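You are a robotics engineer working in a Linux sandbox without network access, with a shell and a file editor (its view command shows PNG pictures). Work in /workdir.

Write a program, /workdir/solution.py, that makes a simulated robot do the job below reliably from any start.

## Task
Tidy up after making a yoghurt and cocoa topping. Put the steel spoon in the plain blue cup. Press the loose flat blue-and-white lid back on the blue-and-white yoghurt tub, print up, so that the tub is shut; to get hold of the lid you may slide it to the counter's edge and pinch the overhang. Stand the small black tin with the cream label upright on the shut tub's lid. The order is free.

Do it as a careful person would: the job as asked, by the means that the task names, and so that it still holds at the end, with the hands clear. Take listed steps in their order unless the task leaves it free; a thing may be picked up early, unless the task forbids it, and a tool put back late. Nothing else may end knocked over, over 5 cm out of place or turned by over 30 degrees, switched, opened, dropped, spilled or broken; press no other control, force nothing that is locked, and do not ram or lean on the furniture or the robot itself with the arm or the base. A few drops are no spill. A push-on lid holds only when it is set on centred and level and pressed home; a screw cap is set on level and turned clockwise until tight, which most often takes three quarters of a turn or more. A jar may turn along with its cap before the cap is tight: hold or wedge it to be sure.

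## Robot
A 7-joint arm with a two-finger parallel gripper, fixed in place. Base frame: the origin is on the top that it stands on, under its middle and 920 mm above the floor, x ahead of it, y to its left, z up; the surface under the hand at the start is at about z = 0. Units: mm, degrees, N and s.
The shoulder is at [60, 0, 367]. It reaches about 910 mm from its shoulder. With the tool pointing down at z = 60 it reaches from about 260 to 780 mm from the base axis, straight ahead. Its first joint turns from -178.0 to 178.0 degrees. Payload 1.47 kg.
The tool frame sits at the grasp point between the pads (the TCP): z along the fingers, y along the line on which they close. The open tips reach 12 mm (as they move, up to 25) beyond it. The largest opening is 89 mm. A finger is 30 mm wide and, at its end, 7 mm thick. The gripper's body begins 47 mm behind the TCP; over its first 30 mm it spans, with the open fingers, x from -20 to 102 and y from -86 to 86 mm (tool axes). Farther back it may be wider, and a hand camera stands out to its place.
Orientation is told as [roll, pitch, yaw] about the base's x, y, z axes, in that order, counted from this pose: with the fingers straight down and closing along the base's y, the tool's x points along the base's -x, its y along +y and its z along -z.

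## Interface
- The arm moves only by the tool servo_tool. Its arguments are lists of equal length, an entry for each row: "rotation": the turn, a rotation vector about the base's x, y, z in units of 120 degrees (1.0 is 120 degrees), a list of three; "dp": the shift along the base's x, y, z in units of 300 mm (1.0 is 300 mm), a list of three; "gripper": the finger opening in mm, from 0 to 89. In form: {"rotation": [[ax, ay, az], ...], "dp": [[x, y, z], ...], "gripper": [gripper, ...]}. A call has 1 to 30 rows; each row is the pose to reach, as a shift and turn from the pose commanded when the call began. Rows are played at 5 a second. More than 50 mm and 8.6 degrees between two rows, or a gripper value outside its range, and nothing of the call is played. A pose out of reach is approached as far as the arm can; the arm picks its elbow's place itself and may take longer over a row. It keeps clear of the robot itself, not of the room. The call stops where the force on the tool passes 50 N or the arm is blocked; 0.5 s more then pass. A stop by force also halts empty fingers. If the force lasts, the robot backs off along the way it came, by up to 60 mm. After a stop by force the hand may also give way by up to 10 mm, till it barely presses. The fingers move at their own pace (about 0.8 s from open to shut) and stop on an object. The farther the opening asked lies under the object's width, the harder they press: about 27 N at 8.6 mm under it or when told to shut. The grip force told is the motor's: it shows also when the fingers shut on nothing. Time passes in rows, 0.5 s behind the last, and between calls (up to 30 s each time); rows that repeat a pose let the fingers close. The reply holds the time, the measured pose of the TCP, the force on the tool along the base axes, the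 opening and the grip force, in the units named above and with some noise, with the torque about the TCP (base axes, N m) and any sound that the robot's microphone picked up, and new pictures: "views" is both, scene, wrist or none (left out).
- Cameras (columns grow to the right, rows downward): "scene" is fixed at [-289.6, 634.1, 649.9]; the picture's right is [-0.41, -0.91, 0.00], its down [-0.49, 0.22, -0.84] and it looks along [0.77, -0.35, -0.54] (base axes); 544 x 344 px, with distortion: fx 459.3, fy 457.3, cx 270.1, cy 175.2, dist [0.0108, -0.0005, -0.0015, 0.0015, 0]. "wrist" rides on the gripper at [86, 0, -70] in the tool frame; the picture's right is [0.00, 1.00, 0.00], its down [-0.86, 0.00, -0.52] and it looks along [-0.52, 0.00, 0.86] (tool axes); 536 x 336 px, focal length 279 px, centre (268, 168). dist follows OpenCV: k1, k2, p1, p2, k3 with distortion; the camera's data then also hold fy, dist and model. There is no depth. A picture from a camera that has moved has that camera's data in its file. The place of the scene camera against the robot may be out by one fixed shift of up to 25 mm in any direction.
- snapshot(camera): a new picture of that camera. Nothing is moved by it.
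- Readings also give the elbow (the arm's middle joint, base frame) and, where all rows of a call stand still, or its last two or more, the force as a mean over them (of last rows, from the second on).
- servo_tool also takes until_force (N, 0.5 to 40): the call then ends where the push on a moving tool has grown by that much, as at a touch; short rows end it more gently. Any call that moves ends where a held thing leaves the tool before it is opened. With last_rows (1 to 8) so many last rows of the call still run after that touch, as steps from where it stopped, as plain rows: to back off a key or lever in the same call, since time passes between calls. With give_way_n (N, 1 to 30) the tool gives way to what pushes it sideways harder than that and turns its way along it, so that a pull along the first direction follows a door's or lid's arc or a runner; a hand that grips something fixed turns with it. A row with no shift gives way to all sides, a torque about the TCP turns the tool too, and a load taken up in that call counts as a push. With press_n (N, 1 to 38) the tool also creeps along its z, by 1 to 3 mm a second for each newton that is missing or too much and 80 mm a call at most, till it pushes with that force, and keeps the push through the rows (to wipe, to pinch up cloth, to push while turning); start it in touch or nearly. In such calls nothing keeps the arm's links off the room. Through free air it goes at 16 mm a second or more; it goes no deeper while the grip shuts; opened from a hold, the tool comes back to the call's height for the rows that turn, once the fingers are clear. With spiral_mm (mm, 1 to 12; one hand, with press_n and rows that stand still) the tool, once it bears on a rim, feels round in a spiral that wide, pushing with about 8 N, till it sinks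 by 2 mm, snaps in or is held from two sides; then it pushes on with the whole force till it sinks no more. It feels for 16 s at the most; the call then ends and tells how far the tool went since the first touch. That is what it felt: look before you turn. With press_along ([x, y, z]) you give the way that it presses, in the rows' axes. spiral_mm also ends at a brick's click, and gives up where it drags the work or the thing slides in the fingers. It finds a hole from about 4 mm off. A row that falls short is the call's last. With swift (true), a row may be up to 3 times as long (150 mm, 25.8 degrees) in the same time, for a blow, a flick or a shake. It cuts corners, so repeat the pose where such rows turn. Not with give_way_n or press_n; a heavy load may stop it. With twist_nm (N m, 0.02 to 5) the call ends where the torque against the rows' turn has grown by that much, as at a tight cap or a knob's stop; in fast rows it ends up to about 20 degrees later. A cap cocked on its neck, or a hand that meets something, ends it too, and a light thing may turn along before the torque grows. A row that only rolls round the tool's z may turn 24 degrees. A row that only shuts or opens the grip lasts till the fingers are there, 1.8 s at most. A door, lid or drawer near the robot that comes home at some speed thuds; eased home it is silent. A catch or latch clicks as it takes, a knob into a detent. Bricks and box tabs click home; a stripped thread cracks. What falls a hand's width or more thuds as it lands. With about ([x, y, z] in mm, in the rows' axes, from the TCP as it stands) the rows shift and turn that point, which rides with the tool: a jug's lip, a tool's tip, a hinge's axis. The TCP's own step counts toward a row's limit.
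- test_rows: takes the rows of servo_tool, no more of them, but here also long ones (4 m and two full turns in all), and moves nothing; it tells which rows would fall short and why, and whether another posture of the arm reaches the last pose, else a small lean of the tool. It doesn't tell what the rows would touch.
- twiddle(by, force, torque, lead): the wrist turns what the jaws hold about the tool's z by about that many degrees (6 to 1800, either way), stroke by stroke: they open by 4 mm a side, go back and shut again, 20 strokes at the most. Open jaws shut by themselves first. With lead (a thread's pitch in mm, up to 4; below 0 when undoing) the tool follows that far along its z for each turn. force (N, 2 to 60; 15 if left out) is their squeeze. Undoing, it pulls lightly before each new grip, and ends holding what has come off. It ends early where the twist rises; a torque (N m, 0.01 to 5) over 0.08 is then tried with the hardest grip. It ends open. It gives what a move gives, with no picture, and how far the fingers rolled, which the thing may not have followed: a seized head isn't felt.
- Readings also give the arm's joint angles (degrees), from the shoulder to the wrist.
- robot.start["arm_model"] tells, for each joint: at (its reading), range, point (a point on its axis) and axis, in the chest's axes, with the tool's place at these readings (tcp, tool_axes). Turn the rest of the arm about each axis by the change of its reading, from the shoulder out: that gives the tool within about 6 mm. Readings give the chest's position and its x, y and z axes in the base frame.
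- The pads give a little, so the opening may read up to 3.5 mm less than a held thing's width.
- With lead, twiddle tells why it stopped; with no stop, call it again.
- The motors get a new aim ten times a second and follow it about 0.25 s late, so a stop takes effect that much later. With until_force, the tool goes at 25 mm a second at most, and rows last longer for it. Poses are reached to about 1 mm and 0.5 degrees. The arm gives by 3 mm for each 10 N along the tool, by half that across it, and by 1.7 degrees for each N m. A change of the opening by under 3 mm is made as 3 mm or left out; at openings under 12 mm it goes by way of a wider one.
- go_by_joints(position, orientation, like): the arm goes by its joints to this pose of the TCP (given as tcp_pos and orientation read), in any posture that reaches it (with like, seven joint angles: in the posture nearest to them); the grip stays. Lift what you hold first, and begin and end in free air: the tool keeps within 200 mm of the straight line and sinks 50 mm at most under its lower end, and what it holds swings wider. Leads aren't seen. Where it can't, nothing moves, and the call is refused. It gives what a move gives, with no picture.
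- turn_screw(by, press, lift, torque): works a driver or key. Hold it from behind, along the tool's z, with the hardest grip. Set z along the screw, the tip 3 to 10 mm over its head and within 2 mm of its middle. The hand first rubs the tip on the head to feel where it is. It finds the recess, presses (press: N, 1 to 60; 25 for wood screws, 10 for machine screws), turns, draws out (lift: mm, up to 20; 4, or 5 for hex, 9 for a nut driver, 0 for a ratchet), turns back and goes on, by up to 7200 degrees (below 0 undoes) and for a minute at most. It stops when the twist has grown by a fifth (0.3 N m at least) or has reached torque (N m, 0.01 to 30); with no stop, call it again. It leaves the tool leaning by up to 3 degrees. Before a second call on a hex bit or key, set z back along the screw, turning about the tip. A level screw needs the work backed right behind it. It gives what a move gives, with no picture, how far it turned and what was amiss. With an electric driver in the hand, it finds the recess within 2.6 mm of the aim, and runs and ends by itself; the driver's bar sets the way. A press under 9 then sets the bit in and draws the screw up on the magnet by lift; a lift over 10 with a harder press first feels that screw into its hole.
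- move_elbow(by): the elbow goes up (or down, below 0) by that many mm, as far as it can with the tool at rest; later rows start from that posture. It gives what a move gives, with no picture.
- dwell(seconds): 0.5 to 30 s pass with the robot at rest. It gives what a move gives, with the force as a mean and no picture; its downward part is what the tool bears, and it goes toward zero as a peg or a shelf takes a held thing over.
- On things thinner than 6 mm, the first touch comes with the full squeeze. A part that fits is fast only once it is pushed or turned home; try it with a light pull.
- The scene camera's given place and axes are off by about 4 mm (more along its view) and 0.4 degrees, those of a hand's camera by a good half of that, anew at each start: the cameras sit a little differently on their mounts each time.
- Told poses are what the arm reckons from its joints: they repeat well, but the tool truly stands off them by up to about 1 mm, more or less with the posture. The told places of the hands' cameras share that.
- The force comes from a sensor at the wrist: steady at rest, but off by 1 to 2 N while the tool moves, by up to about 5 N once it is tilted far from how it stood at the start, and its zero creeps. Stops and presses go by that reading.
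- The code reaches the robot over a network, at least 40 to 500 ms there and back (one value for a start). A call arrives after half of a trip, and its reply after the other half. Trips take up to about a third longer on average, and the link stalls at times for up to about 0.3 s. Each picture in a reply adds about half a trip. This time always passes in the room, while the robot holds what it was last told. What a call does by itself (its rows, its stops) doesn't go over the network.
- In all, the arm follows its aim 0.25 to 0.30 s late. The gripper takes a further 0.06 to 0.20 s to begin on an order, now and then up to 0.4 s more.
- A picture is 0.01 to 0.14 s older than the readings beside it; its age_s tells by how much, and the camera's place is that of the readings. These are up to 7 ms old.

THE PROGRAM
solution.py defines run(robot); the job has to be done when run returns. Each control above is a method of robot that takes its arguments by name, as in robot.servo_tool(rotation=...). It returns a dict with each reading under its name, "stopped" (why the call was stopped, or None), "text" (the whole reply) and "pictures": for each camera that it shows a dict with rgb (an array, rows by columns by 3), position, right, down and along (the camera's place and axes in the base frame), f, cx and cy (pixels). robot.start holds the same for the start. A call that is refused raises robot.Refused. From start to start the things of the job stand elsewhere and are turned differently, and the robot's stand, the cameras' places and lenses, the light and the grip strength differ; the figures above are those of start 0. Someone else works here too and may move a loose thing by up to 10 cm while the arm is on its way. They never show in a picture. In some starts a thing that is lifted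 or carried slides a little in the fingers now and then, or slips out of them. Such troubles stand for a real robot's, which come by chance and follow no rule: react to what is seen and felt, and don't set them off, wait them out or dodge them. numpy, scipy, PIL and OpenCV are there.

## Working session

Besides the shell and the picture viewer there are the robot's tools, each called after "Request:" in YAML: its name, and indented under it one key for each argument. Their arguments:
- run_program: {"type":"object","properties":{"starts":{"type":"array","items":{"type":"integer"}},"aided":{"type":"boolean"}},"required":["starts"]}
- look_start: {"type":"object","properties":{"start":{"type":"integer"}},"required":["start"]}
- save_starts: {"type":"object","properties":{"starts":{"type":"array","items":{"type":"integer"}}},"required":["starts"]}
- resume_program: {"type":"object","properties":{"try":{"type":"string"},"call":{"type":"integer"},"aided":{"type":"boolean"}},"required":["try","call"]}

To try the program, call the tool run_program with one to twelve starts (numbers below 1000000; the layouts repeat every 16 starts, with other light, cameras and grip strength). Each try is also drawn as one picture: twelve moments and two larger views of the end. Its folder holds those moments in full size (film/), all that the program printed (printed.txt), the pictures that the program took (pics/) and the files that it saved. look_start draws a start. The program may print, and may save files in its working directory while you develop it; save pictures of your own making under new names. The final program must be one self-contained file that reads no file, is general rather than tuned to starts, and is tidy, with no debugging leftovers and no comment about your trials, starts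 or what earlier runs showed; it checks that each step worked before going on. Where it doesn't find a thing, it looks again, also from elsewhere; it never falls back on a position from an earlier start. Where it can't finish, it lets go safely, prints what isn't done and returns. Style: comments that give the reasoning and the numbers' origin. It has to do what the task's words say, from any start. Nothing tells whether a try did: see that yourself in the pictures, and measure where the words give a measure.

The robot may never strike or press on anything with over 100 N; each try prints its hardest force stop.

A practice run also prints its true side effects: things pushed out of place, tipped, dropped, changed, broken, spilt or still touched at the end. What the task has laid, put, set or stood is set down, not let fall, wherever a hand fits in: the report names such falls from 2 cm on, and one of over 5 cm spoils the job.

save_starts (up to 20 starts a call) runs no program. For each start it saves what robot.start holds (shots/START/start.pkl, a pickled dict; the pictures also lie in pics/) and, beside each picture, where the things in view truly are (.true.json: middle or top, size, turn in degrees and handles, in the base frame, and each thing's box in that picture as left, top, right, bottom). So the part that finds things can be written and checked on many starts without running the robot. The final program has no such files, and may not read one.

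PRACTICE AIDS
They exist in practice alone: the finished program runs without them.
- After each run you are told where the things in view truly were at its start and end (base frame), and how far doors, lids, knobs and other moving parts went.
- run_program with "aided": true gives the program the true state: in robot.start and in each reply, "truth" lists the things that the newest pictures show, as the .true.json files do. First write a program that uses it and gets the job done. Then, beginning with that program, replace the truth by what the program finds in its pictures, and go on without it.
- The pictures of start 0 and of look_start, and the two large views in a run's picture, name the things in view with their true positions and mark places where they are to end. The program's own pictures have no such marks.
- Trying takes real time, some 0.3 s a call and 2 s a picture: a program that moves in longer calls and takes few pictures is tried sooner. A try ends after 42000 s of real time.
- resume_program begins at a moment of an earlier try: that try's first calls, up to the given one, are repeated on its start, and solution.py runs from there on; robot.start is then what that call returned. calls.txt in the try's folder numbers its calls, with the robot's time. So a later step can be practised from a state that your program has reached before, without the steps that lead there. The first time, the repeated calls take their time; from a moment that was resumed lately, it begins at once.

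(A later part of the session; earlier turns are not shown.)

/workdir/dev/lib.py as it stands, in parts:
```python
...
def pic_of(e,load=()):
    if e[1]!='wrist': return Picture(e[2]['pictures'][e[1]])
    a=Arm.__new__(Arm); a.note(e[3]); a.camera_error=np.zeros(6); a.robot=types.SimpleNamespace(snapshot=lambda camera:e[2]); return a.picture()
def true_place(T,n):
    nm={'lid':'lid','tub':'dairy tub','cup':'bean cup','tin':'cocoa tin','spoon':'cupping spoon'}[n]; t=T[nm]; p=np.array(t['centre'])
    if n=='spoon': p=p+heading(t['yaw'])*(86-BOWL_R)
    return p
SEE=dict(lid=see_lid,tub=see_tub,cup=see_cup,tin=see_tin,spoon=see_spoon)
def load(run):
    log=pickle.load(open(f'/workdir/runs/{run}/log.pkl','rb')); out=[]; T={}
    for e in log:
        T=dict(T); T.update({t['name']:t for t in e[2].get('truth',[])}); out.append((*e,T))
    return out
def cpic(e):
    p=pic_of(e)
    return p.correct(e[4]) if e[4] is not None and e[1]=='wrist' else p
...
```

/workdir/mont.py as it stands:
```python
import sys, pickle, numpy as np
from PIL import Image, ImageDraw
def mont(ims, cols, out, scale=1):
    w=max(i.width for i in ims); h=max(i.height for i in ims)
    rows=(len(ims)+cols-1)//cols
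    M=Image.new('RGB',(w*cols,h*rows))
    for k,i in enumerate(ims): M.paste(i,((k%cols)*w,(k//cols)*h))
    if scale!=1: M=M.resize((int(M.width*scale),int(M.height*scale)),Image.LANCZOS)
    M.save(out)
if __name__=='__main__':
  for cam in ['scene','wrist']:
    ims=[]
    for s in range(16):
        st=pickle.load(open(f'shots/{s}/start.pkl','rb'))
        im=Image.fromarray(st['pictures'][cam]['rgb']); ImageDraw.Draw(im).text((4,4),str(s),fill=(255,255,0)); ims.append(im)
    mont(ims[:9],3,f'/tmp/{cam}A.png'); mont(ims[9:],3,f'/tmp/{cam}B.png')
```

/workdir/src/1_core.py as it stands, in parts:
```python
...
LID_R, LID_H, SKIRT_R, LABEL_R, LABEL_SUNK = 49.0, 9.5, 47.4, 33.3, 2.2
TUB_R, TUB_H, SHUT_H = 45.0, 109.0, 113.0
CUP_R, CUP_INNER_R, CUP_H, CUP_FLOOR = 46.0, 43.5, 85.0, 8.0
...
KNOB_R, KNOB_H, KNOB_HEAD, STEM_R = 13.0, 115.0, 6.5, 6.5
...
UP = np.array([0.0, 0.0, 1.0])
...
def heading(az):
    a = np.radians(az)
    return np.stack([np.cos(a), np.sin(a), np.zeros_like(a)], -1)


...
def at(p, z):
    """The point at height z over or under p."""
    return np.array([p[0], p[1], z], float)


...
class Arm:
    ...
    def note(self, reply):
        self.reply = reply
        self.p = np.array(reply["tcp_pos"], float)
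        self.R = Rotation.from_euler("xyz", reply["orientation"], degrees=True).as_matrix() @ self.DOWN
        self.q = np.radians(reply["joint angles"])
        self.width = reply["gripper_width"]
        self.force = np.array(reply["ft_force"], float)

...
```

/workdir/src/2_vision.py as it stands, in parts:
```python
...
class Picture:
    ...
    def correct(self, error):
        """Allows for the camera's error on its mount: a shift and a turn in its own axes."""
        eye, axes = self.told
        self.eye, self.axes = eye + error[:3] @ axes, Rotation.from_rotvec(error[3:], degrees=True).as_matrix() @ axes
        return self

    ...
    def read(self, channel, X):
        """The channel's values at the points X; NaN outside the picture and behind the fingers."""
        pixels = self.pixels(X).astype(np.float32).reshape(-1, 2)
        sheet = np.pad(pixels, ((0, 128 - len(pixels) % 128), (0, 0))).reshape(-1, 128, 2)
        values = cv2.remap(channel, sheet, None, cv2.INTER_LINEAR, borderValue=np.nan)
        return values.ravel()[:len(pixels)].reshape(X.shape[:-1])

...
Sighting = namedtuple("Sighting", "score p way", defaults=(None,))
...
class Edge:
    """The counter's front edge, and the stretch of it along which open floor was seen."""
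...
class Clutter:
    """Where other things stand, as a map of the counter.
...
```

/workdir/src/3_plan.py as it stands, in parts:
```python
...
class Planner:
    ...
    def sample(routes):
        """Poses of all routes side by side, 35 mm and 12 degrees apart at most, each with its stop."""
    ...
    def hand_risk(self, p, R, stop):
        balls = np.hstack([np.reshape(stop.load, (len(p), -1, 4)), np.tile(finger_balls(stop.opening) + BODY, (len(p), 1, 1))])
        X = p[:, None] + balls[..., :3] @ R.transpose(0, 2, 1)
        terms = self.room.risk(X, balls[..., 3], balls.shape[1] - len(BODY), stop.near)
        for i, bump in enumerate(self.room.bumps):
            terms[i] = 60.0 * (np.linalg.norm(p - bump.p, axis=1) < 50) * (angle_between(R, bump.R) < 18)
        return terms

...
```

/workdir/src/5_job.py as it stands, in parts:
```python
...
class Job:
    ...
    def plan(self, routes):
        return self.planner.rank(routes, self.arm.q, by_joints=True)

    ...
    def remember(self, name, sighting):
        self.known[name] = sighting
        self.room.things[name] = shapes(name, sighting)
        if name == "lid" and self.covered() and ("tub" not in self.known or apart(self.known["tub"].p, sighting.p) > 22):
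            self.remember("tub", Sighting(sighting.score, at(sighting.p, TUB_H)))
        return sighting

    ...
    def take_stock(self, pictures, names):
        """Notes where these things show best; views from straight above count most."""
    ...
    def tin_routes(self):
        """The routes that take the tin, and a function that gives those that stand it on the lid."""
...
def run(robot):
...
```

Request:
run_program:
  starts: [72,73,74,75,76,77,78,79]
  aided: true

```text
start 72: the program ran to its end; ended at 307 s after 156 calls; force stops 0; side effects: none; picture: runs/068_start72/film.png
truly, at the start (base frame, mm): cupping spoon middle [518.0, 90.0, 7.0], turned 92.0 degrees; bean cup middle [709.0, 38.0, 43.0], turned 33.0 degrees; dairy tub middle [812.0, 307.0, 55.0], turned 68.0 degrees; cocoa tin middle [919.0, -11.0, 43.0], turned 106.0 degrees; lid middle [680.0, 214.0, 5.0], turned -135.0 degrees; kettle lid middle [574.0, -297.0, 215.0], turned to -0.0 degrees (shut 0.0, open 82.0); kettle middle [562.0, -322.0, 114.0], turned -115.0 degrees; kettle switch middle [464.0, -303.0, 38.0], turned to -0.0 degrees (shut 0.0, open 14.0); kettle base middle [575.0, -293.0, 12.0], turned -115.0 degrees
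truly, at the end (base frame, mm): cupping spoon middle [714.0, 6.0, 73.0], turned 99.0 degrees; bean cup middle [709.0, 38.0, 43.0], turned 33.0 degrees; cocoa tin middle [919.0, -11.0, 43.0], turned 106.0 degrees; lid middle [812.0, 307.0, 108.0], turned -117.0 degrees; cocoa tin lid middle [919.0, -11.0, 100.0], turned 106.0 degrees
truly, parts that move: kettle lid turns from 0 (shut) to 82 (open) degrees: -0 at the start, -0 to -0 on the way, -0 at the end; kettle switch turns from 0 (shut) to 14 (open) degrees: -0 at the start, -0 to -0 on the way, -0 at the end; bottle fridge door turns from 0 (shut) to 100 (open) degrees: 0 at the start, 0 to 0 on the way, 0 at the end
stand_tin: there is no clear way to the tin
stand_tin: there is no clear way to the tin
stand_tin: there is no clear way to the tin
stand_tin: there is no clear way to the tin
stand_tin: there is no clear way to the tin
stand_tin: there is no clear way to the tin
Not done: the tin is not on the tub

start 73: the program ran to its end; ended at 357 s after 168 calls; force stops 0; side effects: none; picture: runs/068_start73/film.png
truly, at the start (base frame, mm): cupping spoon middle [513.0, -1.0, 7.0], turned 3.0 degrees; bean cup middle [690.0, -188.0, 43.0], turned -3.0 degrees; dairy tub middle [738.0, 272.0, 55.0], turned 55.0 degrees; cocoa tin middle [890.0, -107.0, 43.0], turned -44.0 degrees; lid middle [635.0, 168.0, 5.0], turned -135.0 degrees
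truly, at the end (base frame, mm): cupping spoon middle [690.0, -221.0, 74.0], turned 88.0 degrees; bean cup middle [690.0, -188.0, 43.0], turned -3.0 degrees; dairy tub middle [738.0, 272.0, 55.0], turned 55.0 degrees; cocoa tin middle [739.0, 271.0, 155.0], turned -49.0 degrees; lid middle [738.0, 272.0, 108.0], turned -120.0 degrees; cocoa tin lid middle [739.0, 271.0, 213.0], turned -49.0 degrees
truly, parts that move: kettle lid turns from 0 (shut) to 82 (open) degrees: -0 at the start, -0 to -0 on the way, -0 at the end; kettle switch turns from 0 (shut) to 14 (open) degrees: -0 at the start, -0 to -0 on the way, -0 at the end; bottle fridge door turns from 0 (shut) to 100 (open) degrees: 0 at the start, 0 to 0 on the way, 0 at the end
All is done.

start 74: the program ran to its end; ended at 371 s after 187 calls; force stops 0; side effects: none; picture: runs/068_start74/film.png
truly, at the start (base frame, mm): cupping spoon middle [561.0, 21.0, 7.0], turned 79.0 degrees; bean cup middle [710.0, -52.0, 43.0], turned -24.0 degrees; dairy tub middle [825.0, 117.0, 55.0], turned -174.0 degrees; cocoa tin middle [903.0, -39.0, 43.0], turned -64.0 degrees; lid middle [687.0, 161.0, 5.0], turned -135.0 degrees
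truly, at the end (base frame, mm): cupping spoon middle [722.0, -83.0, 73.0], turned 115.0 degrees; bean cup middle [710.0, -52.0, 43.0], turned -24.0 degrees; lid middle [825.0, 117.0, 108.0], turned -130.0 degrees; cocoa tin lid middle [825.0, 120.0, 213.0], turned -32.0 degrees; recipe block middle [1047.0, -14.0, 95.0], turned -135.0 degrees
truly, parts that move: kettle lid turns from 0 (shut) to 82 (open) degrees: -0 at the start, -0 to -0 on the way, -0 at the end; kettle switch turns from 0 (shut) to 14 (open) degrees: -0 at the start, -0 to -0 on the way, -0 at the end; bottle fridge door turns from 0 (shut) to 100 (open) degrees: 0 at the start, 0 to 0 on the way, 0 at the end
stow_spoon: stopped in row 6: the held thing left the tool; the commanded pose is now the measured one
All is done.

start 75: the program ran to its end; ended at 347 s after 164 calls; force stops 0; side effects: none; picture: runs/068_start75/film.png
truly, at the start (base frame, mm): cupping spoon middle [567.0, -30.0, 7.0], turned 0.0 degrees; bean cup middle [814.0, 36.0, 43.0], turned -8.0 degrees; dairy tub middle [355.0, 74.0, 55.0], turned -173.0 degrees; cocoa tin middle [460.0, 217.0, 43.0], turned 22.0 degrees; lid middle [427.0, -70.0, 5.0], turned 0.0 degrees; cocoa tin lid middle [460.0, 217.0, 100.0], turned 22.0 degrees
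truly, at the end (base frame, mm): cupping spoon middle [842.0, 19.0, 74.0], turned 145.0 degrees; bean cup middle [814.0, 36.0, 43.0], turned -8.0 degrees; dairy tub middle [355.0, 74.0, 55.0], turned -173.0 degrees; cocoa tin middle [354.0, 74.0, 155.0], turned 5.0 degrees; lid middle [355.0, 74.0, 108.0], turned 28.0 degrees; cocoa tin lid middle [354.0, 74.0, 213.0], turned 5.0 degrees
truly, parts that move: kettle lid turns from 0 (shut) to 82 (open) degrees: -0 at the start, -0 to -0 on the way, -0 at the end; kettle switch turns from 0 (shut) to 14 (open) degrees: -0 at the start, -0 to -0 on the way, -0 at the end; bottle fridge door turns from 0 (shut) to 100 (open) degrees: 0 at the start, 0 to 0 on the way, 0 at the end; shop grinder run switch turns from 8 (shut) to -8 (open) degrees: 8 at the start, 8 to 8 on the way, 8 at the end
All is done.

start 76: the program ran to its end; ended at 371 s after 168 calls; force stops 0; side effects: none; picture: runs/068_start76/film.png
truly, at the start (base frame, mm): cupping spoon middle [351.0, -428.0, 7.0], turned 90.0 degrees; bean cup middle [499.0, -252.0, 43.0], turned -80.0 degrees; dairy tub middle [190.0, -195.0, 55.0], turned 121.0 degrees; cocoa tin middle [480.0, -2.0, 43.0], turned 103.0 degrees; lid middle [236.0, -334.0, 5.0], turned -45.0 degrees; cocoa tin lid middle [480.0, -2.0, 100.0], turned 103.0 degrees; coffee box middle [695.0, -200.0, 85.0], turned -53.0 degrees; recipe block middle [368.0, 127.0, 95.0], turned -45.0 degrees; kettle lid middle [746.0, -441.0, 215.0], turned to -0.0 degrees (shut 0.0, open 82.0)
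truly, at the end (base frame, mm): cupping spoon middle [528.0, -235.0, 73.0], turned -153.0 degrees; bean cup middle [499.0, -252.0, 43.0], turned -80.0 degrees; lid middle [190.0, -195.0, 108.0], turned -16.0 degrees; cocoa tin lid middle [188.0, -196.0, 213.0], turned 50.0 degrees
truly, parts that move: kettle lid turns from 0 (shut) to 82 (open) degrees: -0 at the start, -0 to -0 on the way, -0 at the end; kettle switch turns from 0 (shut) to 14 (open) degrees: -0 at the start, -0 to -0 on the way, -0 at the end; bottle fridge door turns from 0 (shut) to 100 (open) degrees: 0 at the start, 0 to 0 on the way, 0 at the end
All is done.

start 77: the program ran to its end; ended at 372 s after 164 calls; force stops 0; side effects: none; picture: runs/068_start77/film.png
truly, at the start (base frame, mm): cupping spoon middle [370.0, 329.0, 7.0], turned -90.0 degrees; bean cup middle [547.0, 359.0, 43.0], turned -133.0 degrees; dairy tub middle [448.0, 657.0, 55.0], turned 69.0 degrees; cocoa tin middle [747.0, 431.0, 43.0], turned 138.0 degrees; lid middle [330.0, 469.0, 5.0], turned -90.0 degrees; kettle lid middle [616.0, 33.0, 215.0], turned to -0.0 degrees (shut 0.0, open 82.0); kettle middle [625.0, 6.0, 114.0], turned -70.0 degrees; kettle switch middle [542.0, -49.0, 38.0], turned to -0.0 degrees (shut 0.0, open 14.0)
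truly, at the end (base frame, mm): cocoa tin middle [449.0, 657.0, 155.0], turned 161.0 degrees; lid middle [448.0, 657.0, 108.0], turned -66.0 degrees; cocoa tin lid middle [449.0, 657.0, 213.0], turned 161.0 degrees; recipe block middle [750.0, 730.0, 95.0], turned -90.0 degrees
truly, parts that move: kettle lid turns from 0 (shut) to 82 (open) degrees: -0 at the start, -0 to -0 on the way, -0 at the end; kettle switch turns from 0 (shut) to 14 (open) degrees: -0 at the start, -0 to -0 on the way, -0 at the end; shop grinder run switch turns from 8 (shut) to -8 (open) degrees: 8 at the start, 8 to 8 on the way, 8 at the end; bottle fridge door turns from 0 (shut) to 100 (open) degrees: 0 at the start, 0 to 0 on the way, 0 at the end
All is done.

start 78: the program ran to its end; ended at 410 s after 185 calls; force stops 0; side effects: none; picture: runs/068_start78/film.png
truly, at the start (base frame, mm): cupping spoon middle [611.0, 34.0, 7.0], turned 55.0 degrees; bean cup middle [776.0, 46.0, 43.0], turned 51.0 degrees; dairy tub middle [837.0, 262.0, 55.0], turned 136.0 degrees; cocoa tin middle [728.0, -163.0, 43.0], turned -25.0 degrees; lid middle [696.0, 229.0, 5.0], turned -135.0 degrees; kettle lid middle [590.0, -281.0, 215.0], turned to -0.0 degrees (shut 0.0, open 82.0); kettle switch middle [480.0, -287.0, 38.0], turned to -0.0 degrees (shut 0.0, open 14.0); kettle middle [577.0, -306.0, 114.0], turned -115.0 degrees
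truly, at the end (base frame, mm): cupping spoon middle [792.0, 17.0, 74.0], turned 119.0 degrees; bean cup middle [776.0, 46.0, 43.0], turned 51.0 degrees; dairy tub middle [837.0, 262.0, 55.0], turned 136.0 degrees; cocoa tin middle [839.0, 261.0, 155.0], turned 11.0 degrees; lid middle [837.0, 262.0, 108.0], turned -136.0 degrees; cocoa tin lid middle [839.0, 261.0, 213.0], turned 11.0 degrees
truly, parts that move: kettle lid turns from 0 (shut) to 82 (open) degrees: -0 at the start, -0 to -0 on the way, -0 at the end; kettle switch turns from 0 (shut) to 14 (open) degrees: -0 at the start, -0 to -0 on the way, -0 at the end
stow_spoon: the spoon is not where it was
All is done.

start 79: the program ran to its end; ended at 378 s after 165 calls; force stops 0; side effects: none; picture: runs/068_start79/film.png
truly, at the start (base frame, mm): cupping spoon middle [536.0, 33.0, 7.0], turned 140.0 degrees; bean cup middle [678.0, -122.0, 43.0], turned 30.0 degrees; dairy tub middle [689.0, 77.0, 55.0], turned 145.0 degrees; cocoa tin middle [866.0, -172.0, 43.0], turned 124.0 degrees; lid middle [637.0, 212.0, 5.0], turned -135.0 degrees; kettle lid middle [530.0, -298.0, 215.0], turned to -0.0 degrees (shut 0.0, open 82.0); kettle middle [518.0, -323.0, 114.0], turned -115.0 degrees
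truly, at the end (base frame, mm): cupping spoon middle [668.0, -157.0, 76.0], turned 72.0 degrees; bean cup middle [678.0, -122.0, 43.0], turned 30.0 degrees; lid middle [689.0, 77.0, 108.0], turned -141.0 degrees; cocoa tin lid middle [692.0, 80.0, 213.0], turned 107.0 degrees; kettle lid middle [530.0, -298.0, 215.0], turned to -0.0 degrees (shut 0.0, open 82.0)
truly, parts that move: kettle lid turns from 0 (shut) to 82 (open) degrees: -0 at the start, -0 to -0 on the way, -0 at the end; kettle switch turns from 0 (shut) to 14 (open) degrees: -0 at the start, -0 to -0 on the way, -0 at the end; bottle fridge door turns from 0 (shut) to 100 (open) degrees: 0 at the start, 0 to 0 on the way, 0 at the end
All is done.
```

```bash
cd /workdir && python dev/sum.py 068; grep -n "foresee\|plans the\|REFUSED\|fall short\|RECOVER" runs/068_start72/trace.txt | cut -c1-260 | head -40; ls dev
```

```text
068_start72 t 306.6 lid:23.8 lid:23.8 lid:8.1 lid:17.3  hold [ 0. 0. 65.7] 0.0 /[-1. , 1.7, 66.3] lid:4.9 2N@144.8 1N@142.3 11N@141.7 18N@141.5 26N@141.3 4N@141.0*B 1N@141.2 f38.7 finf finf f38.7 spoon:38.9 tin:- 
    ! there is no clear way to the tin @136
    tin:- 
    ! there is no clear way to the tin @140
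    tin:- 
    ! there is no clear way to the tin @144
    tin:- 
    ! there is no clear way to the tin @148
    tin:- 
    ! there is no clear way to the tin @152
    tin:- 
    ! there is no clear way to the tin @156
   
068_start73 t 357.0 lid:22.7 lid:23.2 lid:9.3 lid:15.0  hold [ 0. 0.4 65.7] -0.5 /[ 0.5, 1.8, 64.7] lid:3.4 0N@144.5 3N@144.4 1N@142.3 11N@141.8 19N@141.9 26N@140.4* 20N@140.4 12N@140.5 5N@140.6 2N@140.8 f94.2 f34.7 f34.7 f94.2 spoon:78.2 tin:34.4
068_start74 t 371.2 lid:23.5 lid:23.3 lid:13.5 lid:15.5  hold [-0. -0.4 65.7] 0.5 /[ 0.9, 0.1, 66. ] ease ease lid:4.0 1N@142.5 10N@142.0 18N@141.6 25N@140.6* 20N@140.7 12N@140.8 6N@141.0 3N@141.3 f37.7 f51.6 f53.4 f37.9 spoon:37.8 
    ! stopped in row 6: the held thing left the tool; the commanded pose is @125
    tin:51.7 spoon:36.5
068_start75 t 346.3 lid:18.7 lid:20.0 lid:21.5 lid:20.1  hold [-0. -1.3 65.7] 1.5 /[-2.2, -0.4, 66.9] lid:7.1 0N@141.9 12N@140.3* 18N@140.1 11N@140.3 7N@140.4 2N@140.3 f120.9 f39.2 f39.2 f120.9 spoon:77.6 tin:39.6
068_start76 t 370.1 lid:20.1 lid:20.2 lid:18.6 lid:31.4  hold [ 0. -3. 65.6] 3.5 /[-1. , -3.1, 67.3] lid:10.9 1N@145.0 0N@144.1 4N@142.5 11N@142.0 20N@140.6* 20N@140.6 11N@140.8 5N@141.0 1N@141.3 f40.2 f59.0 f59.0 f40.2 spoon:39.4 tin:55.0
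068_start77 t 371.5 lid:20.8 lid:21.1 lid:20.4 lid:16.7  hold [ 0. 0. 65.7] 0.0 /[-0.5, 0.6, 63.4] lid:3.8 1N@142.4 11N@142.0 18N@141.5 26N@141.3 3N@141.4*B 1N@141.4 f39.4 f40.0 f40.0 f39.5 spoon:38.7 tin:45.0
068_start78 t 409.8 lid:24.9 lid:25.2 lid:17.0 lid:18.9  hold [ 0. 0. 65.7] 0.0 /[-1.1, 0.7, 66.6] lid:5.1 1N@145.0 3N@144.8 2N@142.6 11N@142.2 19N@141.8 25N@140.9* 20N@140.9 13N@141.1 6N@141.3 2N@141.4 f39.0 f59.7 f59.7 f39.0 spoon:38.9 
    ! the spoon is not where it was @119
    tin:34.5 spoon:42.9
068_start79 t 377.4 lid:24.9 lid:22.9 lid:12.6 lid:16.3  hold [-1.8 0.4 65.7] 0.5 /[ 0.1, -1.2, 65.4] lid:3.0 1N@143.7 0N@140.5 10N@140.2 18N@138.2* 12N@138.3 6N@138.4 2N@138.7 f45.1 f50.5 f50.5 f52.9 spoon:45.0 tin:47.4
26:    plans the lid [(23.8, [50, 230]), (25.5, [30, 230]), (27.6, [50, 270]), (28.9, [30, 270])] [  5.  51.  -6.  50.  36.  69. -77.] cam [0. 0. 0. 0. 0. 0.]
38:    plans the lid [(23.8, [-50, 230]), (25.8, [-30, 230]), (27.6, [-50, 270]), (29.3, [-30, 270])] [ 29.   3. -10. 123. -38.  40.  77.] cam [0. 0. 0. 0. 0. 0.]
140:    foresee [] 38.7 [  0 260] [-81.  55.  90. 260.]
141:    foresee [] inf None None
142:    foresee ['cup', 'spoon'] inf None None
143:    foresee ['tin'] 38.7 [  0 260] [-81.  55.  90. 260.]
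151:    plans the spoon [(38.9, [0, 260]), (40.4, [0, 330]), (44.9, [-6, 260]), (44.9, [6, 260])] [  7.   3.  -0. 125.   0.  52.  95.] cam [0.62 3.48 3.3  0.04 0.07 0.13]
187:    plans the tin []  cam [0.62 3.48 3.3  0.04 0.07 0.13]
188:    RECOVER <run_path>.Trouble: there is no clear way to the tin
195:    plans the tin []  cam [0.62 3.48 3.3  0.04 0.07 0.13]
196:    RECOVER <run_path>.Trouble: there is no clear way to the tin
203:    plans the tin []  cam [0.62 3.48 3.3  0.04 0.07 0.13]
204:    RECOVER <run_path>.Trouble: there is no clear way to the tin
211:    plans the tin []  cam [0.62 3.48 3.3  0.04 0.07 0.13]
212:    RECOVER <run_path>.Trouble: there is no clear way to the tin
219:    plans the tin []  cam [0.62 3.48 3.3  0.04 0.07 0.13]
220:    RECOVER <run_path>.Trouble: there is no clear way to the tin
227:    plans the tin []  cam [0.62 3.48 3.3  0.04 0.07 0.13]
228:    RECOVER <run_path>.Trouble: there is no clear way to the tin
base0.py
cam.py
data.py
ev1.py
ev10.py
ev11.py
ev12.py
ev2.py
ev3.py
ev4.py
ev5.py
ev6.py
ev7.py
ev8.py
ev9.py
exp.log
exp1.py
exp2.py
exp3.py
exp4.py
exp5.py
exp6.py
exp7.i
exp7.py
exp7.txt
exp8.py
exp_head.py
hand.py
held_57.pkl
held_60.pkl
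held_62.pkl
incup.pkl
kin0.py
layouts.py
lib.py
mk.sh
queue.json
showlog.py
src_bak1
state_57.pkl
state_60.pkl
state_62.pkl
sub.py
sum.py
t1.py
t2.py
tr.sh
trace.py
tt.sh
```

View /workdir/runs/068_start72/film.png

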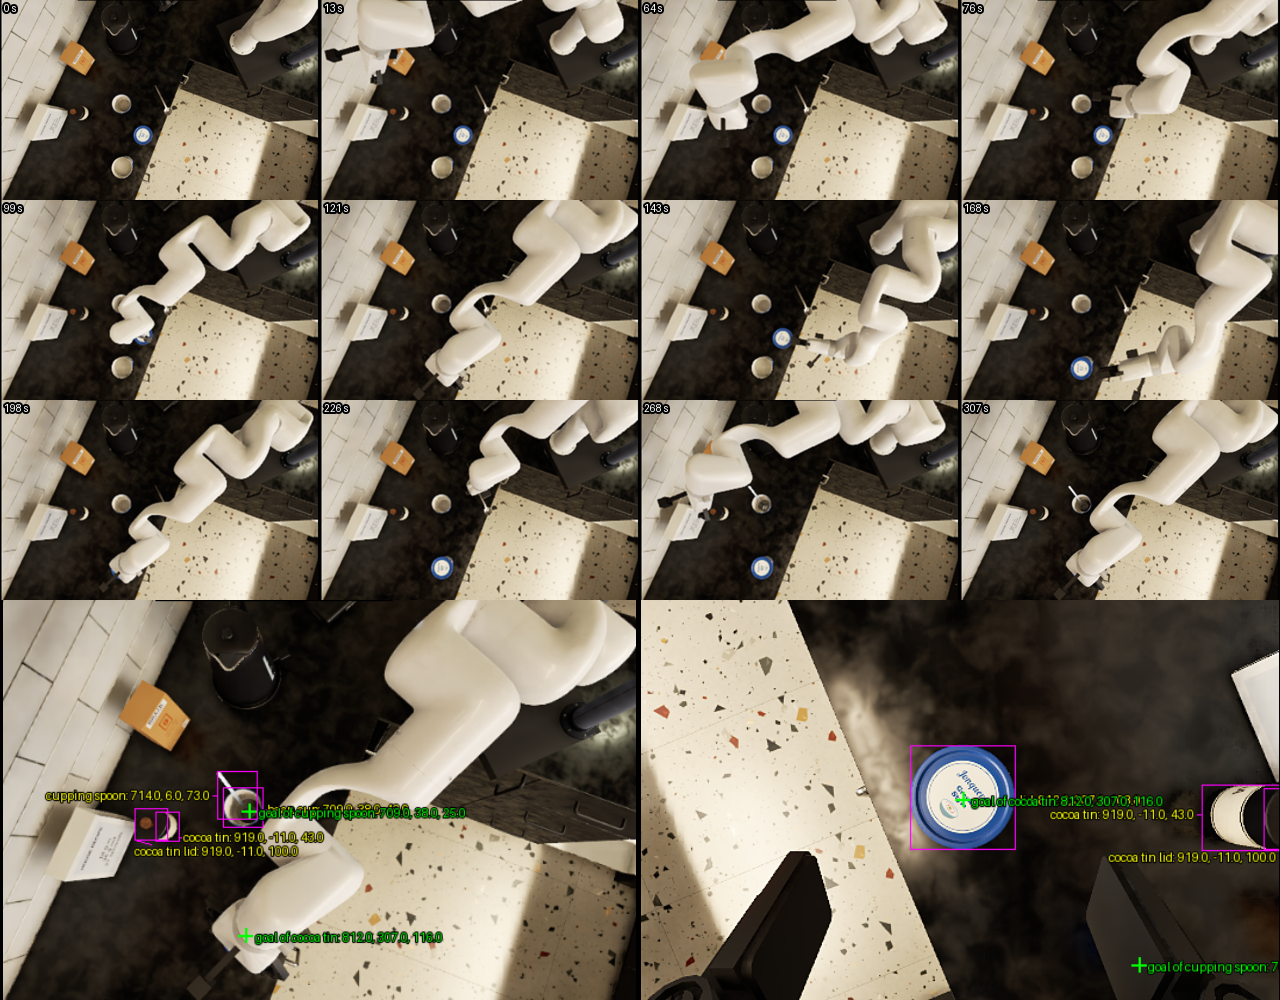

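```bash
cd /workdir && cat dev/t2.py | head -60; cat dev/data.py; for r in runs/*_start{24,40,56}; do echo $r; grep "plans the tin\|foresee" $r/trace.txt | cut -c1-220; done; ls runs/068_start72
```

```text
import pickle,time
class Picture:
    def __init__(s,d,arm): s.d=d
def run(robot):
    arm=Arm(robot); kin=Kinematics(robot.start); room=Room(); pl=Planner(kin,room); log=[]
    T={}
    def upd(r):
        for t in r['truth']: T[t['name']]=t
    upd(robot.start)
    def view(target,h,tag):
        t0=time.process_time()
        for route,q in pl.rank(view_routes(np.array(target,float),h,kin.shoulder),arm.q,True):
            s=route.stops[0]; t1=time.process_time()-t0
            if arm.jump(s.p,s.R,q): break
            print('refused')
        r=robot.snapshot(camera='wrist'); upd(r); log.append((tag,'wrist',r,arm.reply))

    lid=np.array(T['lid']['centre']); n=heading(T['lid']['yaw']+90); a=np.cross(UP,n)
    view(lid,420,'lid')
    for i,j in ((60,200),(330,200),(330,-200),(60,-200)): view(at(lid+n*i+a*j,0),500,f'survey {i} {j}')
    for nm,z in (('cupping spoon',8),('bean cup',85),('cocoa tin',115),('dairy tub',109)):
        if nm in T: view(at(T[nm]['centre'],z),420,nm)
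    pickle.dump(log,open('log.pkl','wb'))
import glob,pickle,numpy as np
from PIL import Image, ImageDraw
import sys; sys.path.insert(0,'/workdir')
from mont import mont
def surveys():
    for d in sorted(glob.glob('/workdir/runs/02[78]_start*')):
        log=pickle.load(open(d+'/log.pkl','rb')); T={}
        for e in log:
            for t in e[2]['truth']: T[t['name']]=t
        yield int(d.split('start')[1]),log,T
def show(ims,cols,scale=1,out='/tmp/a.png'):
    L=[]
    for tag,a in ims:
        if a.dtype!=np.uint8: a=np.clip(a*255,0,255).astype(np.uint8)
        im=Image.fromarray(a).convert('RGB'); ImageDraw.Draw(im).text((4,4),str(tag),fill=(255,0,0)); L.append(im)
    mont(L,cols,out,scale)
runs/028_start24
runs/047_start40
    plans the tin [(120.3, [-13.0, 54.0, 280.0]), (120.8, [-13.0, 54.0, 235.0]), (121.3, [-13.0, 54.0, 280.0]), (121.9, [-13.0, 54.0, 235.0])] [-12.  55.  18.  65. -74.  18.  68.] cam [ 1.25  0.4  -0.82 -0.01 -0.16 -0.12
runs/051_start56
    foresee [] 39.0 [  0 260] [-81.  55.  90. 260.]
    foresee [] 59.0 [  7.  54. 235.] [ 39.  54. 235.]
    foresee ['cup', 'spoon'] 113.1 [ -3.  54. 235.] [ 69.  54. 235.]
    foresee ['tin'] 39.0 [  0 260] [-81.  55.  90. 260.]
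    plans the tin [(58.7, [7.0, 54.0, 235.0]), (59.8, [7.0, 54.0, 280.0]), (69.1, [7.0, 54.0, 235.0]), (69.7, [7.0, 54.0, 280.0])] [-11.  59.  15.  72.   9.  -2. -25.] cam [-0.21 -0.79 -3.17  0.19  0.12  0.02]
calls.txt
film
film.png
log.pkl
pics
printed.txt
solution.py
trace.txtgrep: runs/028_start24/trace.txt: No such file or directory
```

```bash
cd /workdir && ls shots | tr '\n' ' '; cat >> dev/lib.py <<'E'
def state(run,upto=None,done=('lid',)):
    """Job rebuilt offline from a run's pictures (things placed by the truth at picture `upto`)."""
    L=load(run); upto=len(L) if upto is None else upto; S=int(run.split('start')[1])%16
    start=pickle.load(open(f'/workdir/shots/{S}/start.pkl','rb'))
    job=Job(types.SimpleNamespace(start=start,Refused=KeyError)); err=[e[4] for e in L if e[4] is not None][-1]
    def known(T):
        job.known.clear(); job.room.things.clear()
        for n in SEE:
            c=true_place(T,n); z={'lid':LID_H if c[2]<10 else SHUT_H,'tub':TUB_H,'cup':CUP_H,'tin':KNOB_H+SHUT_H*(c[2]>100),'spoon':6}[n]
            job.remember(n,Sighting(1.0,at(c,z),UP if n=='lid' else -heading(T['cupping spoon']['yaw']) if n=='spoon' else None))
    first=[e for e in L if 'survey<get_bearings' in e[0] or 'calibrate' in e[0]]
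    pics=[pic_of(e).correct(err) for e in first]; known(first[-1][5])
    job.room.edge=Edge(pics,job.known['lid'].p); job.room.clutter=Clutter(job.room.edge); job.take_stock(pics,[])
    for e in L[:upto]:
        if 'view<find' in e[0]: known(e[5]); job.take_stock([cpic(e)],[])
    job.arm.note(L[upto-1][3]); job.done=set(done); job.L=L
    return job
def map_of(job,out='/tmp/a.png'):
    c=job.room.clutter; im=np.dstack([np.where(c.field<0,200,0),np.where(c.bare,90,0),np.where(c.dark.any(0),90,0)]).astype(np.uint8); im=cv2.resize(im,None,fx=2,fy=2,interpolation=cv2.INTER_NEAREST)
    cell=lambda X:tuple(((at(X,0)-c.corner)@c.axes.T/c.CELL*2)[::-1].astype(int).tolist())
    for n,parts in job.room.things.items():
        for p,r,top in parts: cv2.circle(im,cell(p),int(r/c.CELL*2),(255,255,0),1)
    for n,t in job.L[-1][5].items():
        if 'size' in t and n in('recipe block','coffee box','kettle'):
            h=heading(t['yaw']); k=np.cross(UP,h); s=np.array(t['size'])/2
            cv2.polylines(im,[np.array([cell(np.array(t['centre'])+a*s[0]*h+b*s[1]*k) for a,b in((1,1),(1,-1),(-1,-1),(-1,1))])],True,(255,255,255),1)
    Image.fromarray(im[::-1]).save(out)
E
cat > /tmp/t.py <<'E'
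exec(open('/workdir/dev/lib.py').read())
L=load('068_start72')
for i,e in enumerate(L): print(i,e[0])
print(L[-1][5]['recipe block'])
job=state('068_start72',27); map_of(job)
picks,places=job.tin_routes()
P=job.planner; samples=P.sample(picks); terms=[P.hand_risk(*s) for s in samples]
W={n:np.max([t[n] for t in terms],0) for n in terms[0]}
for i,r in enumerate(picks):
    if r.choice[2]==245: print(np.round(r.choice),{n:round(float(v[i]),1) for n,v in W.items() if v[i]>0.5})
print([(p.cost,p.route.choice) for p in job.plan(picks)])
E
python /tmp/t.py
```

```text
0 1 10 11 12 13 14 15 2 3 4 5 6 7 8 9 0 1 first_sight_of_lid<get_bearings
1 2 first_sight_of_lid<get_bearings
2 4 view<first_sight_of_lid<get_bearings
3 6 view<survey<get_bearings
4 8 view<survey<get_bearings
5 10 view<survey<get_bearings
6 12 view<survey<get_bearings
7 14 view<survey<get_bearings
8 16 view<survey<get_bearings
9 18 view<survey<get_bearings
10 20 view<survey<get_bearings
11 24 calibrate<get_bearings
12 26 calibrate<get_bearings
13 28 calibrate<get_bearings
14 32 calibrate<get_bearings
15 34 calibrate<get_bearings
16 36 calibrate<get_bearings
17 38 view<find<shut_tub
18 43 glance<push_lid<shut_tub
19 53 view<find<shut_tub
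20 55 view<find<shut_tub
21 60 glance<cover_tub<shut_tub
22 67 cover_tub<shut_tub
23 71 cover_tub<shut_tub
24 73 cover_tub<shut_tub
25 80 cover_tub<shut_tub
26 89 view<find<shut_tub
27 107 view<find<spoon_in_cup<stow_spoon
28 109 view<find<stow_spoon
29 114 glance<stow_spoon
30 116 glance<stow_spoon
31 123 glance<stow_spoon
32 132 view<find<spoon_in_cup<stow_spoon
33 134 view<find<tin_on_tub<stand_tin
34 136 view<find<stand_tin
35 138 view<find<tin_on_tub<stand_tin
36 140 view<find<stand_tin
37 142 view<find<tin_on_tub<stand_tin
38 144 view<find<stand_tin
39 146 view<find<tin_on_tub<stand_tin
40 148 view<find<stand_tin
41 150 view<find<tin_on_tub<stand_tin
42 152 view<find<stand_tin
43 154 view<find<tin_on_tub<stand_tin
44 156 view<find<stand_tin
{'name': 'recipe block', 'centre': [1047.0, -14.0, 95.0], 'size': [150.0, 50.0, 190.0], 'yaw': -135.0, 'tilt': 0, 'foot_top_z': [0.0, 190.0]}
[-93.  36. 245.] {'tin': 26.1, 'counter': 0.6, 'clutter': 4.9}
[-93.  42. 245.] {'tin': inf, 'counter': 0.6, 'clutter': 4.9}
[-93.  48. 245.] {'tin': inf, 'counter': 0.6, 'clutter': 4.9}
[-93.  54. 245.] {'tin': 23.3, 'counter': 0.6, 'clutter': 4.9}
[-93.  60. 245.] {'tin': 18.1, 'counter': 0.6, 'clutter': 4.8}
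[-93.  66. 245.] {'tin': 13.3, 'counter': 0.6, 'clutter': 4.8}
[-83.  36. 245.] {'tin': 26.1, 'counter': 0.6, 'clutter': 3.3}
[-83.  42. 245.] {'tin': inf, 'counter': 0.6, 'clutter': 3.3}
[-83.  48. 245.] {'tin': inf, 'counter': 0.6, 'clutter': 3.3}
[-83.  54. 245.] {'tin': 23.3, 'counter': 0.6, 'clutter': 3.3}
[-83.  60. 245.] {'tin': 18.1, 'counter': 0.6, 'clutter': 3.2}
[-83.  66. 245.] {'lid': 2.2, 'tub': 1.1, 'tin': 13.3, 'counter': 0.6, 'clutter': 3.2}
[-73.  36. 245.] {'tin': 26.1, 'counter': 0.6, 'clutter': 2.1}
[-73.  42. 245.] {'tin': inf, 'counter': 0.6, 'clutter': 2.1}
[-73.  48. 245.] {'tin': inf, 'counter': 0.6, 'clutter': 2.1}
[-73.  54. 245.] {'tin': 23.3, 'counter': 0.6, 'clutter': 2.1}
[-73.  60. 245.] {'tin': 18.1, 'counter': 0.6, 'clutter': 2.1}
[-73.  66. 245.] {'lid': 7.2, 'tub': 4.2, 'tin': 13.3, 'counter': 0.6, 'clutter': 2.1}
[-63.  36. 245.] {'tin': 26.1, 'counter': 0.6, 'clutter': 1.9}
[-63.  42. 245.] {'tin': inf, 'counter': 0.6, 'clutter': 1.9}
[-63.  48. 245.] {'tin': inf, 'counter': 0.6, 'clutter': 1.9}
[-63.  54. 245.] {'tin': 23.3, 'counter': 0.6, 'clutter': 1.9}
[-63.  60. 245.] {'tin': 18.1, 'counter': 0.6, 'clutter': 1.9}
[-63.  66. 245.] {'lid': 3.6, 'tub': 2.1, 'cup': 0.5, 'tin': 13.3, 'counter': 0.6, 'clutter': 1.9}
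[-53.  36. 245.] {'tin': 26.1, 'counter': 0.6, 'clutter': 2.0}
[-53.  42. 245.] {'tin': inf, 'counter': 0.6, 'clutter': 1.9}
[-53.  48. 245.] {'tin': inf, 'counter': 0.6, 'clutter': 1.9}
[-53.  54. 245.] {'tin': 23.3, 'counter': 0.6, 'clutter': 1.9}
[-53.  60. 245.] {'cup': 0.7, 'tin': 18.1, 'counter': 0.6, 'clutter': 1.9}
[-53.  66. 245.] {'cup': 1.7, 'tin': 13.3, 'counter': 0.6, 'clutter': 1.9}
[-43.  36. 245.] {'tin': 26.1, 'counter': 0.6, 'clutter': 2.2}
[-43.  42. 245.] {'tin': inf, 'counter': 0.6, 'clutter': 1.9}
[-43.  48. 245.] {'tin': inf, 'counter': 0.6, 'clutter': 1.9}
[-43.  54. 245.] {'tin': 23.3, 'counter': 0.6, 'clutter': 1.9}
[-43.  60. 245.] {'cup': 0.8, 'tin': 18.1, 'counter': 0.6, 'clutter': 1.9}
[-43.  66. 245.] {'cup': 2.1, 'tin': 13.3, 'counter': 0.6, 'clutter': 1.9}
[-33.  36. 245.] {'tin': 26.1, 'counter': 0.6, 'clutter': 2.3}
[-33.  42. 245.] {'tin': inf, 'counter': 0.6, 'clutter': 1.9}
[-33.  48. 245.] {'cup': 0.7, 'tin': inf, 'counter': 0.6, 'clutter': 1.9}
[-33.  54. 245.] {'cup': 2.3, 'tin': 23.3, 'counter': 0.6, 'clutter': 1.9}
[-33.  60. 245.] {'cup': 6.9, 'tin': 18.1, 'counter': 0.6, 'clutter': 1.9}
[-33.  66. 245.] {'cup': 13.2, 'tin': 13.3, 'counter': 0.6, 'clutter': 1.9}
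[-23.  36. 245.] {'tin': 26.1, 'counter': 0.6, 'clutter': 2.3}
[-23.  42. 245.] {'tin': inf, 'counter': 0.6, 'clutter': 1.9}
[-23.  48. 245.] {'cup': 1.7, 'tin': inf, 'counter': 0.6, 'clutter': 1.9}
[-23.  54. 245.] {'cup': 7.5, 'tin': 23.3, 'counter': 0.6, 'clutter': 1.9}
[-23.  60. 245.] {'cup': inf, 'tin': 18.1, 'counter': 0.6, 'clutter': 1.9}
[-23.  66. 245.] {'cup': inf, 'tin': 13.3, 'counter': 0.6, 'clutter': 1.9}
[-13.  36. 245.] {'tin': 26.1, 'counter': 0.6, 'clutter': 2.2}
[-13.  42. 245.] {'cup': 0.5, 'tin': inf, 'counter': 0.6, 'clutter': 1.9}
[-13.  48. 245.] {'cup': 2.0, 'tin': inf, 'counter': 0.6, 'clutter': 1.9}
[-13.  54. 245.] {'cup': 9.4, 'tin': 23.3, 'counter': 0.6, 'clutter': 1.9}
[-13.  60. 245.] {'cup': inf, 'tin': 18.1, 'counter': 0.6, 'clutter': 1.9}
[-13.  66. 245.] {'cup': inf, 'tin': 13.3, 'counter': 0.6, 'clutter': 1.9}
[ -3.  36. 245.] {'tin': 26.1, 'counter': 0.6, 'clutter': 2.1}
[ -3.  42. 245.] {'tin': inf, 'counter': 0.6, 'clutter': 1.9}
[ -3.  48. 245.] {'cup': 1.7, 'tin': inf, 'counter': 0.6, 'clutter': 1.9}
[ -3.  54. 245.] {'cup': 7.2, 'tin': 23.3, 'counter': 0.6, 'clutter': 1.9}
[ -3.  60. 245.] {'cup': inf, 'tin': 18.1, 'counter': 0.6, 'clutter': 1.9}
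[ -3.  66. 245.] {'cup': inf, 'tin': 13.3, 'counter': 0.6, 'clutter': 1.9}
[  7.  36. 245.] {'tin': 26.1, 'counter': 0.6, 'clutter': 1.9}
[  7.  42. 245.] {'tin': inf, 'counter': 0.6, 'clutter': 1.9}
[  7.  48. 245.] {'cup': 0.6, 'tin': inf, 'counter': 0.6, 'clutter': 1.9}
[  7.  54. 245.] {'cup': 2.1, 'tin': 23.3, 'counter': 0.6, 'clutter': 1.9}
[  7.  60. 245.] {'cup': 6.2, 'tin': 18.1, 'counter': 0.6, 'clutter': 1.9}
[  7.  66. 245.] {'cup': 11.6, 'tin': 13.3, 'counter': 0.6, 'clutter': 1.9}
[ 17.  36. 245.] {'tin': 26.1, 'counter': 0.6, 'clutter': 1.9}
[ 17.  42. 245.] {'tin': inf, 'counter': 0.6, 'clutter': 1.9}
[ 17.  48. 245.] {'tin': inf, 'counter': 0.6, 'clutter': 1.9}
[ 17.  54. 245.] {'tin': 23.3, 'counter': 0.6, 'clutter': 1.9}
[ 17.  60. 245.] {'cup': 0.8, 'tin': 18.1, 'counter': 0.6, 'clutter': 1.9}
[ 17.  66. 245.] {'cup': 2.1, 'tin': 13.3, 'counter': 0.6, 'clutter': 1.9}
[ 27.  36. 245.] {'tin': 26.1, 'counter': 0.6, 'clutter': 2.3}
[ 27.  42. 245.] {'tin': inf, 'counter': 0.6, 'clutter': 2.4}
[ 27.  48. 245.] {'tin': inf, 'counter': 0.6, 'clutter': 2.3}
[ 27.  54. 245.] {'tin': 23.3, 'counter': 0.6, 'clutter': 2.4}
[ 27.  60. 245.] {'cup': 0.7, 'tin': 18.1, 'counter': 0.6, 'clutter': 2.4}
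[ 27.  66. 245.] {'cup': 1.6, 'tin': 13.3, 'counter': 0.6, 'clutter': 2.3}
[ 37.  36. 245.] {'tin': 26.1, 'counter': 0.6, 'clutter': 3.8}
[ 37.  42. 245.] {'tin': inf, 'counter': 0.6, 'clutter': 3.8}
[ 37.  48. 245.] {'tin': inf, 'counter': 0.6, 'clutter': 3.8}
[ 37.  54. 245.] {'tin': 23.3, 'counter': 0.6, 'clutter': 3.8}
[ 37.  60. 245.] {'tin': 18.1, 'counter': 0.6, 'clutter': 5.3}
[ 37.  66. 245.] {'cup': 0.5, 'tin': 13.3, 'counter': 0.6, 'clutter': 7.8}
[ 47.  36. 245.] {'tin': 26.1, 'counter': 0.6, 'clutter': 5.5}
[ 47.  42. 245.] {'tin': inf, 'counter': 0.6, 'clutter': 7.1}
[ 47.  48. 245.] {'tin': inf, 'counter': 0.6, 'clutter': 16.3}
[ 47.  54. 245.] {'tin': 23.3, 'counter': 0.6, 'clutter': 24.9}
[ 47.  60. 245.] {'tin': 18.1, 'counter': 0.6, 'clutter': 24.7}
[ 47.  66. 245.] {'tin': 13.3, 'counter': 0.6, 'clutter': 40.1}
[(np.float64(48.42095054189593), (np.float64(7.101838076163148), 54, 245)), (np.float64(49.420202180099196), (np.float64(7.101838076163148), 54, 290)), (np.float64(55.87665501499558), (np.float64(7.101838076163148), 54, 245)), (np.float64(56.90386674590829), (np.float64(7.101838076163148), 54, 290)), (np.float64(57.44525632373828), (np.float64(7.101838076163148), 54, 245)), (np.float64(58.47866733579292), (np.float64(7.101838076163148), 54, 290)), (np.float64(60.159703176805415), (np.float64(-2.8981619238368523), 54, 245)), (np.float64(61.15889615686788), (np.float64(-2.8981619238368523), 54, 290)), (np.float64(62.57053650577052), (np.float64(-2.8981619238368523), 54, 245)), (np.float64(63.54696857531381), (np.float64(-2.8981619238368523), 54, 290)), (np.float64(69.34301385502651), (np.float64(-2.8981619238368523), 54, 245)), (np.float64(70.41761814931874), (np.float64(-2.8981619238368523), 54, 290)), (np.float64(72.3529174497511), (np.float64(-2.8981619238368523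), 54, 245)), (np.float64(73.42874078341603), (np.float64(-2.8981619238368523), 54, 290)), (np.float64(73.75346360972756), (np.float64(7.101838076163148), 54, 245)), (np.float64(73.92130084635468), (np.float64(-2.8981619238368523), 54, 245)), (np.float64(74.31129870745754), (np.float64(7.101838076163148), 54, 245)), (np.float64(74.846939390782), (np.float64(7.101838076163148), 54, 290)), (np.float64(75.01321986494992), (np.float64(-2.8981619238368523), 54, 290)), (np.float64(75.40341707966815), (np.float64(7.101838076163148), 54, 290))]
```

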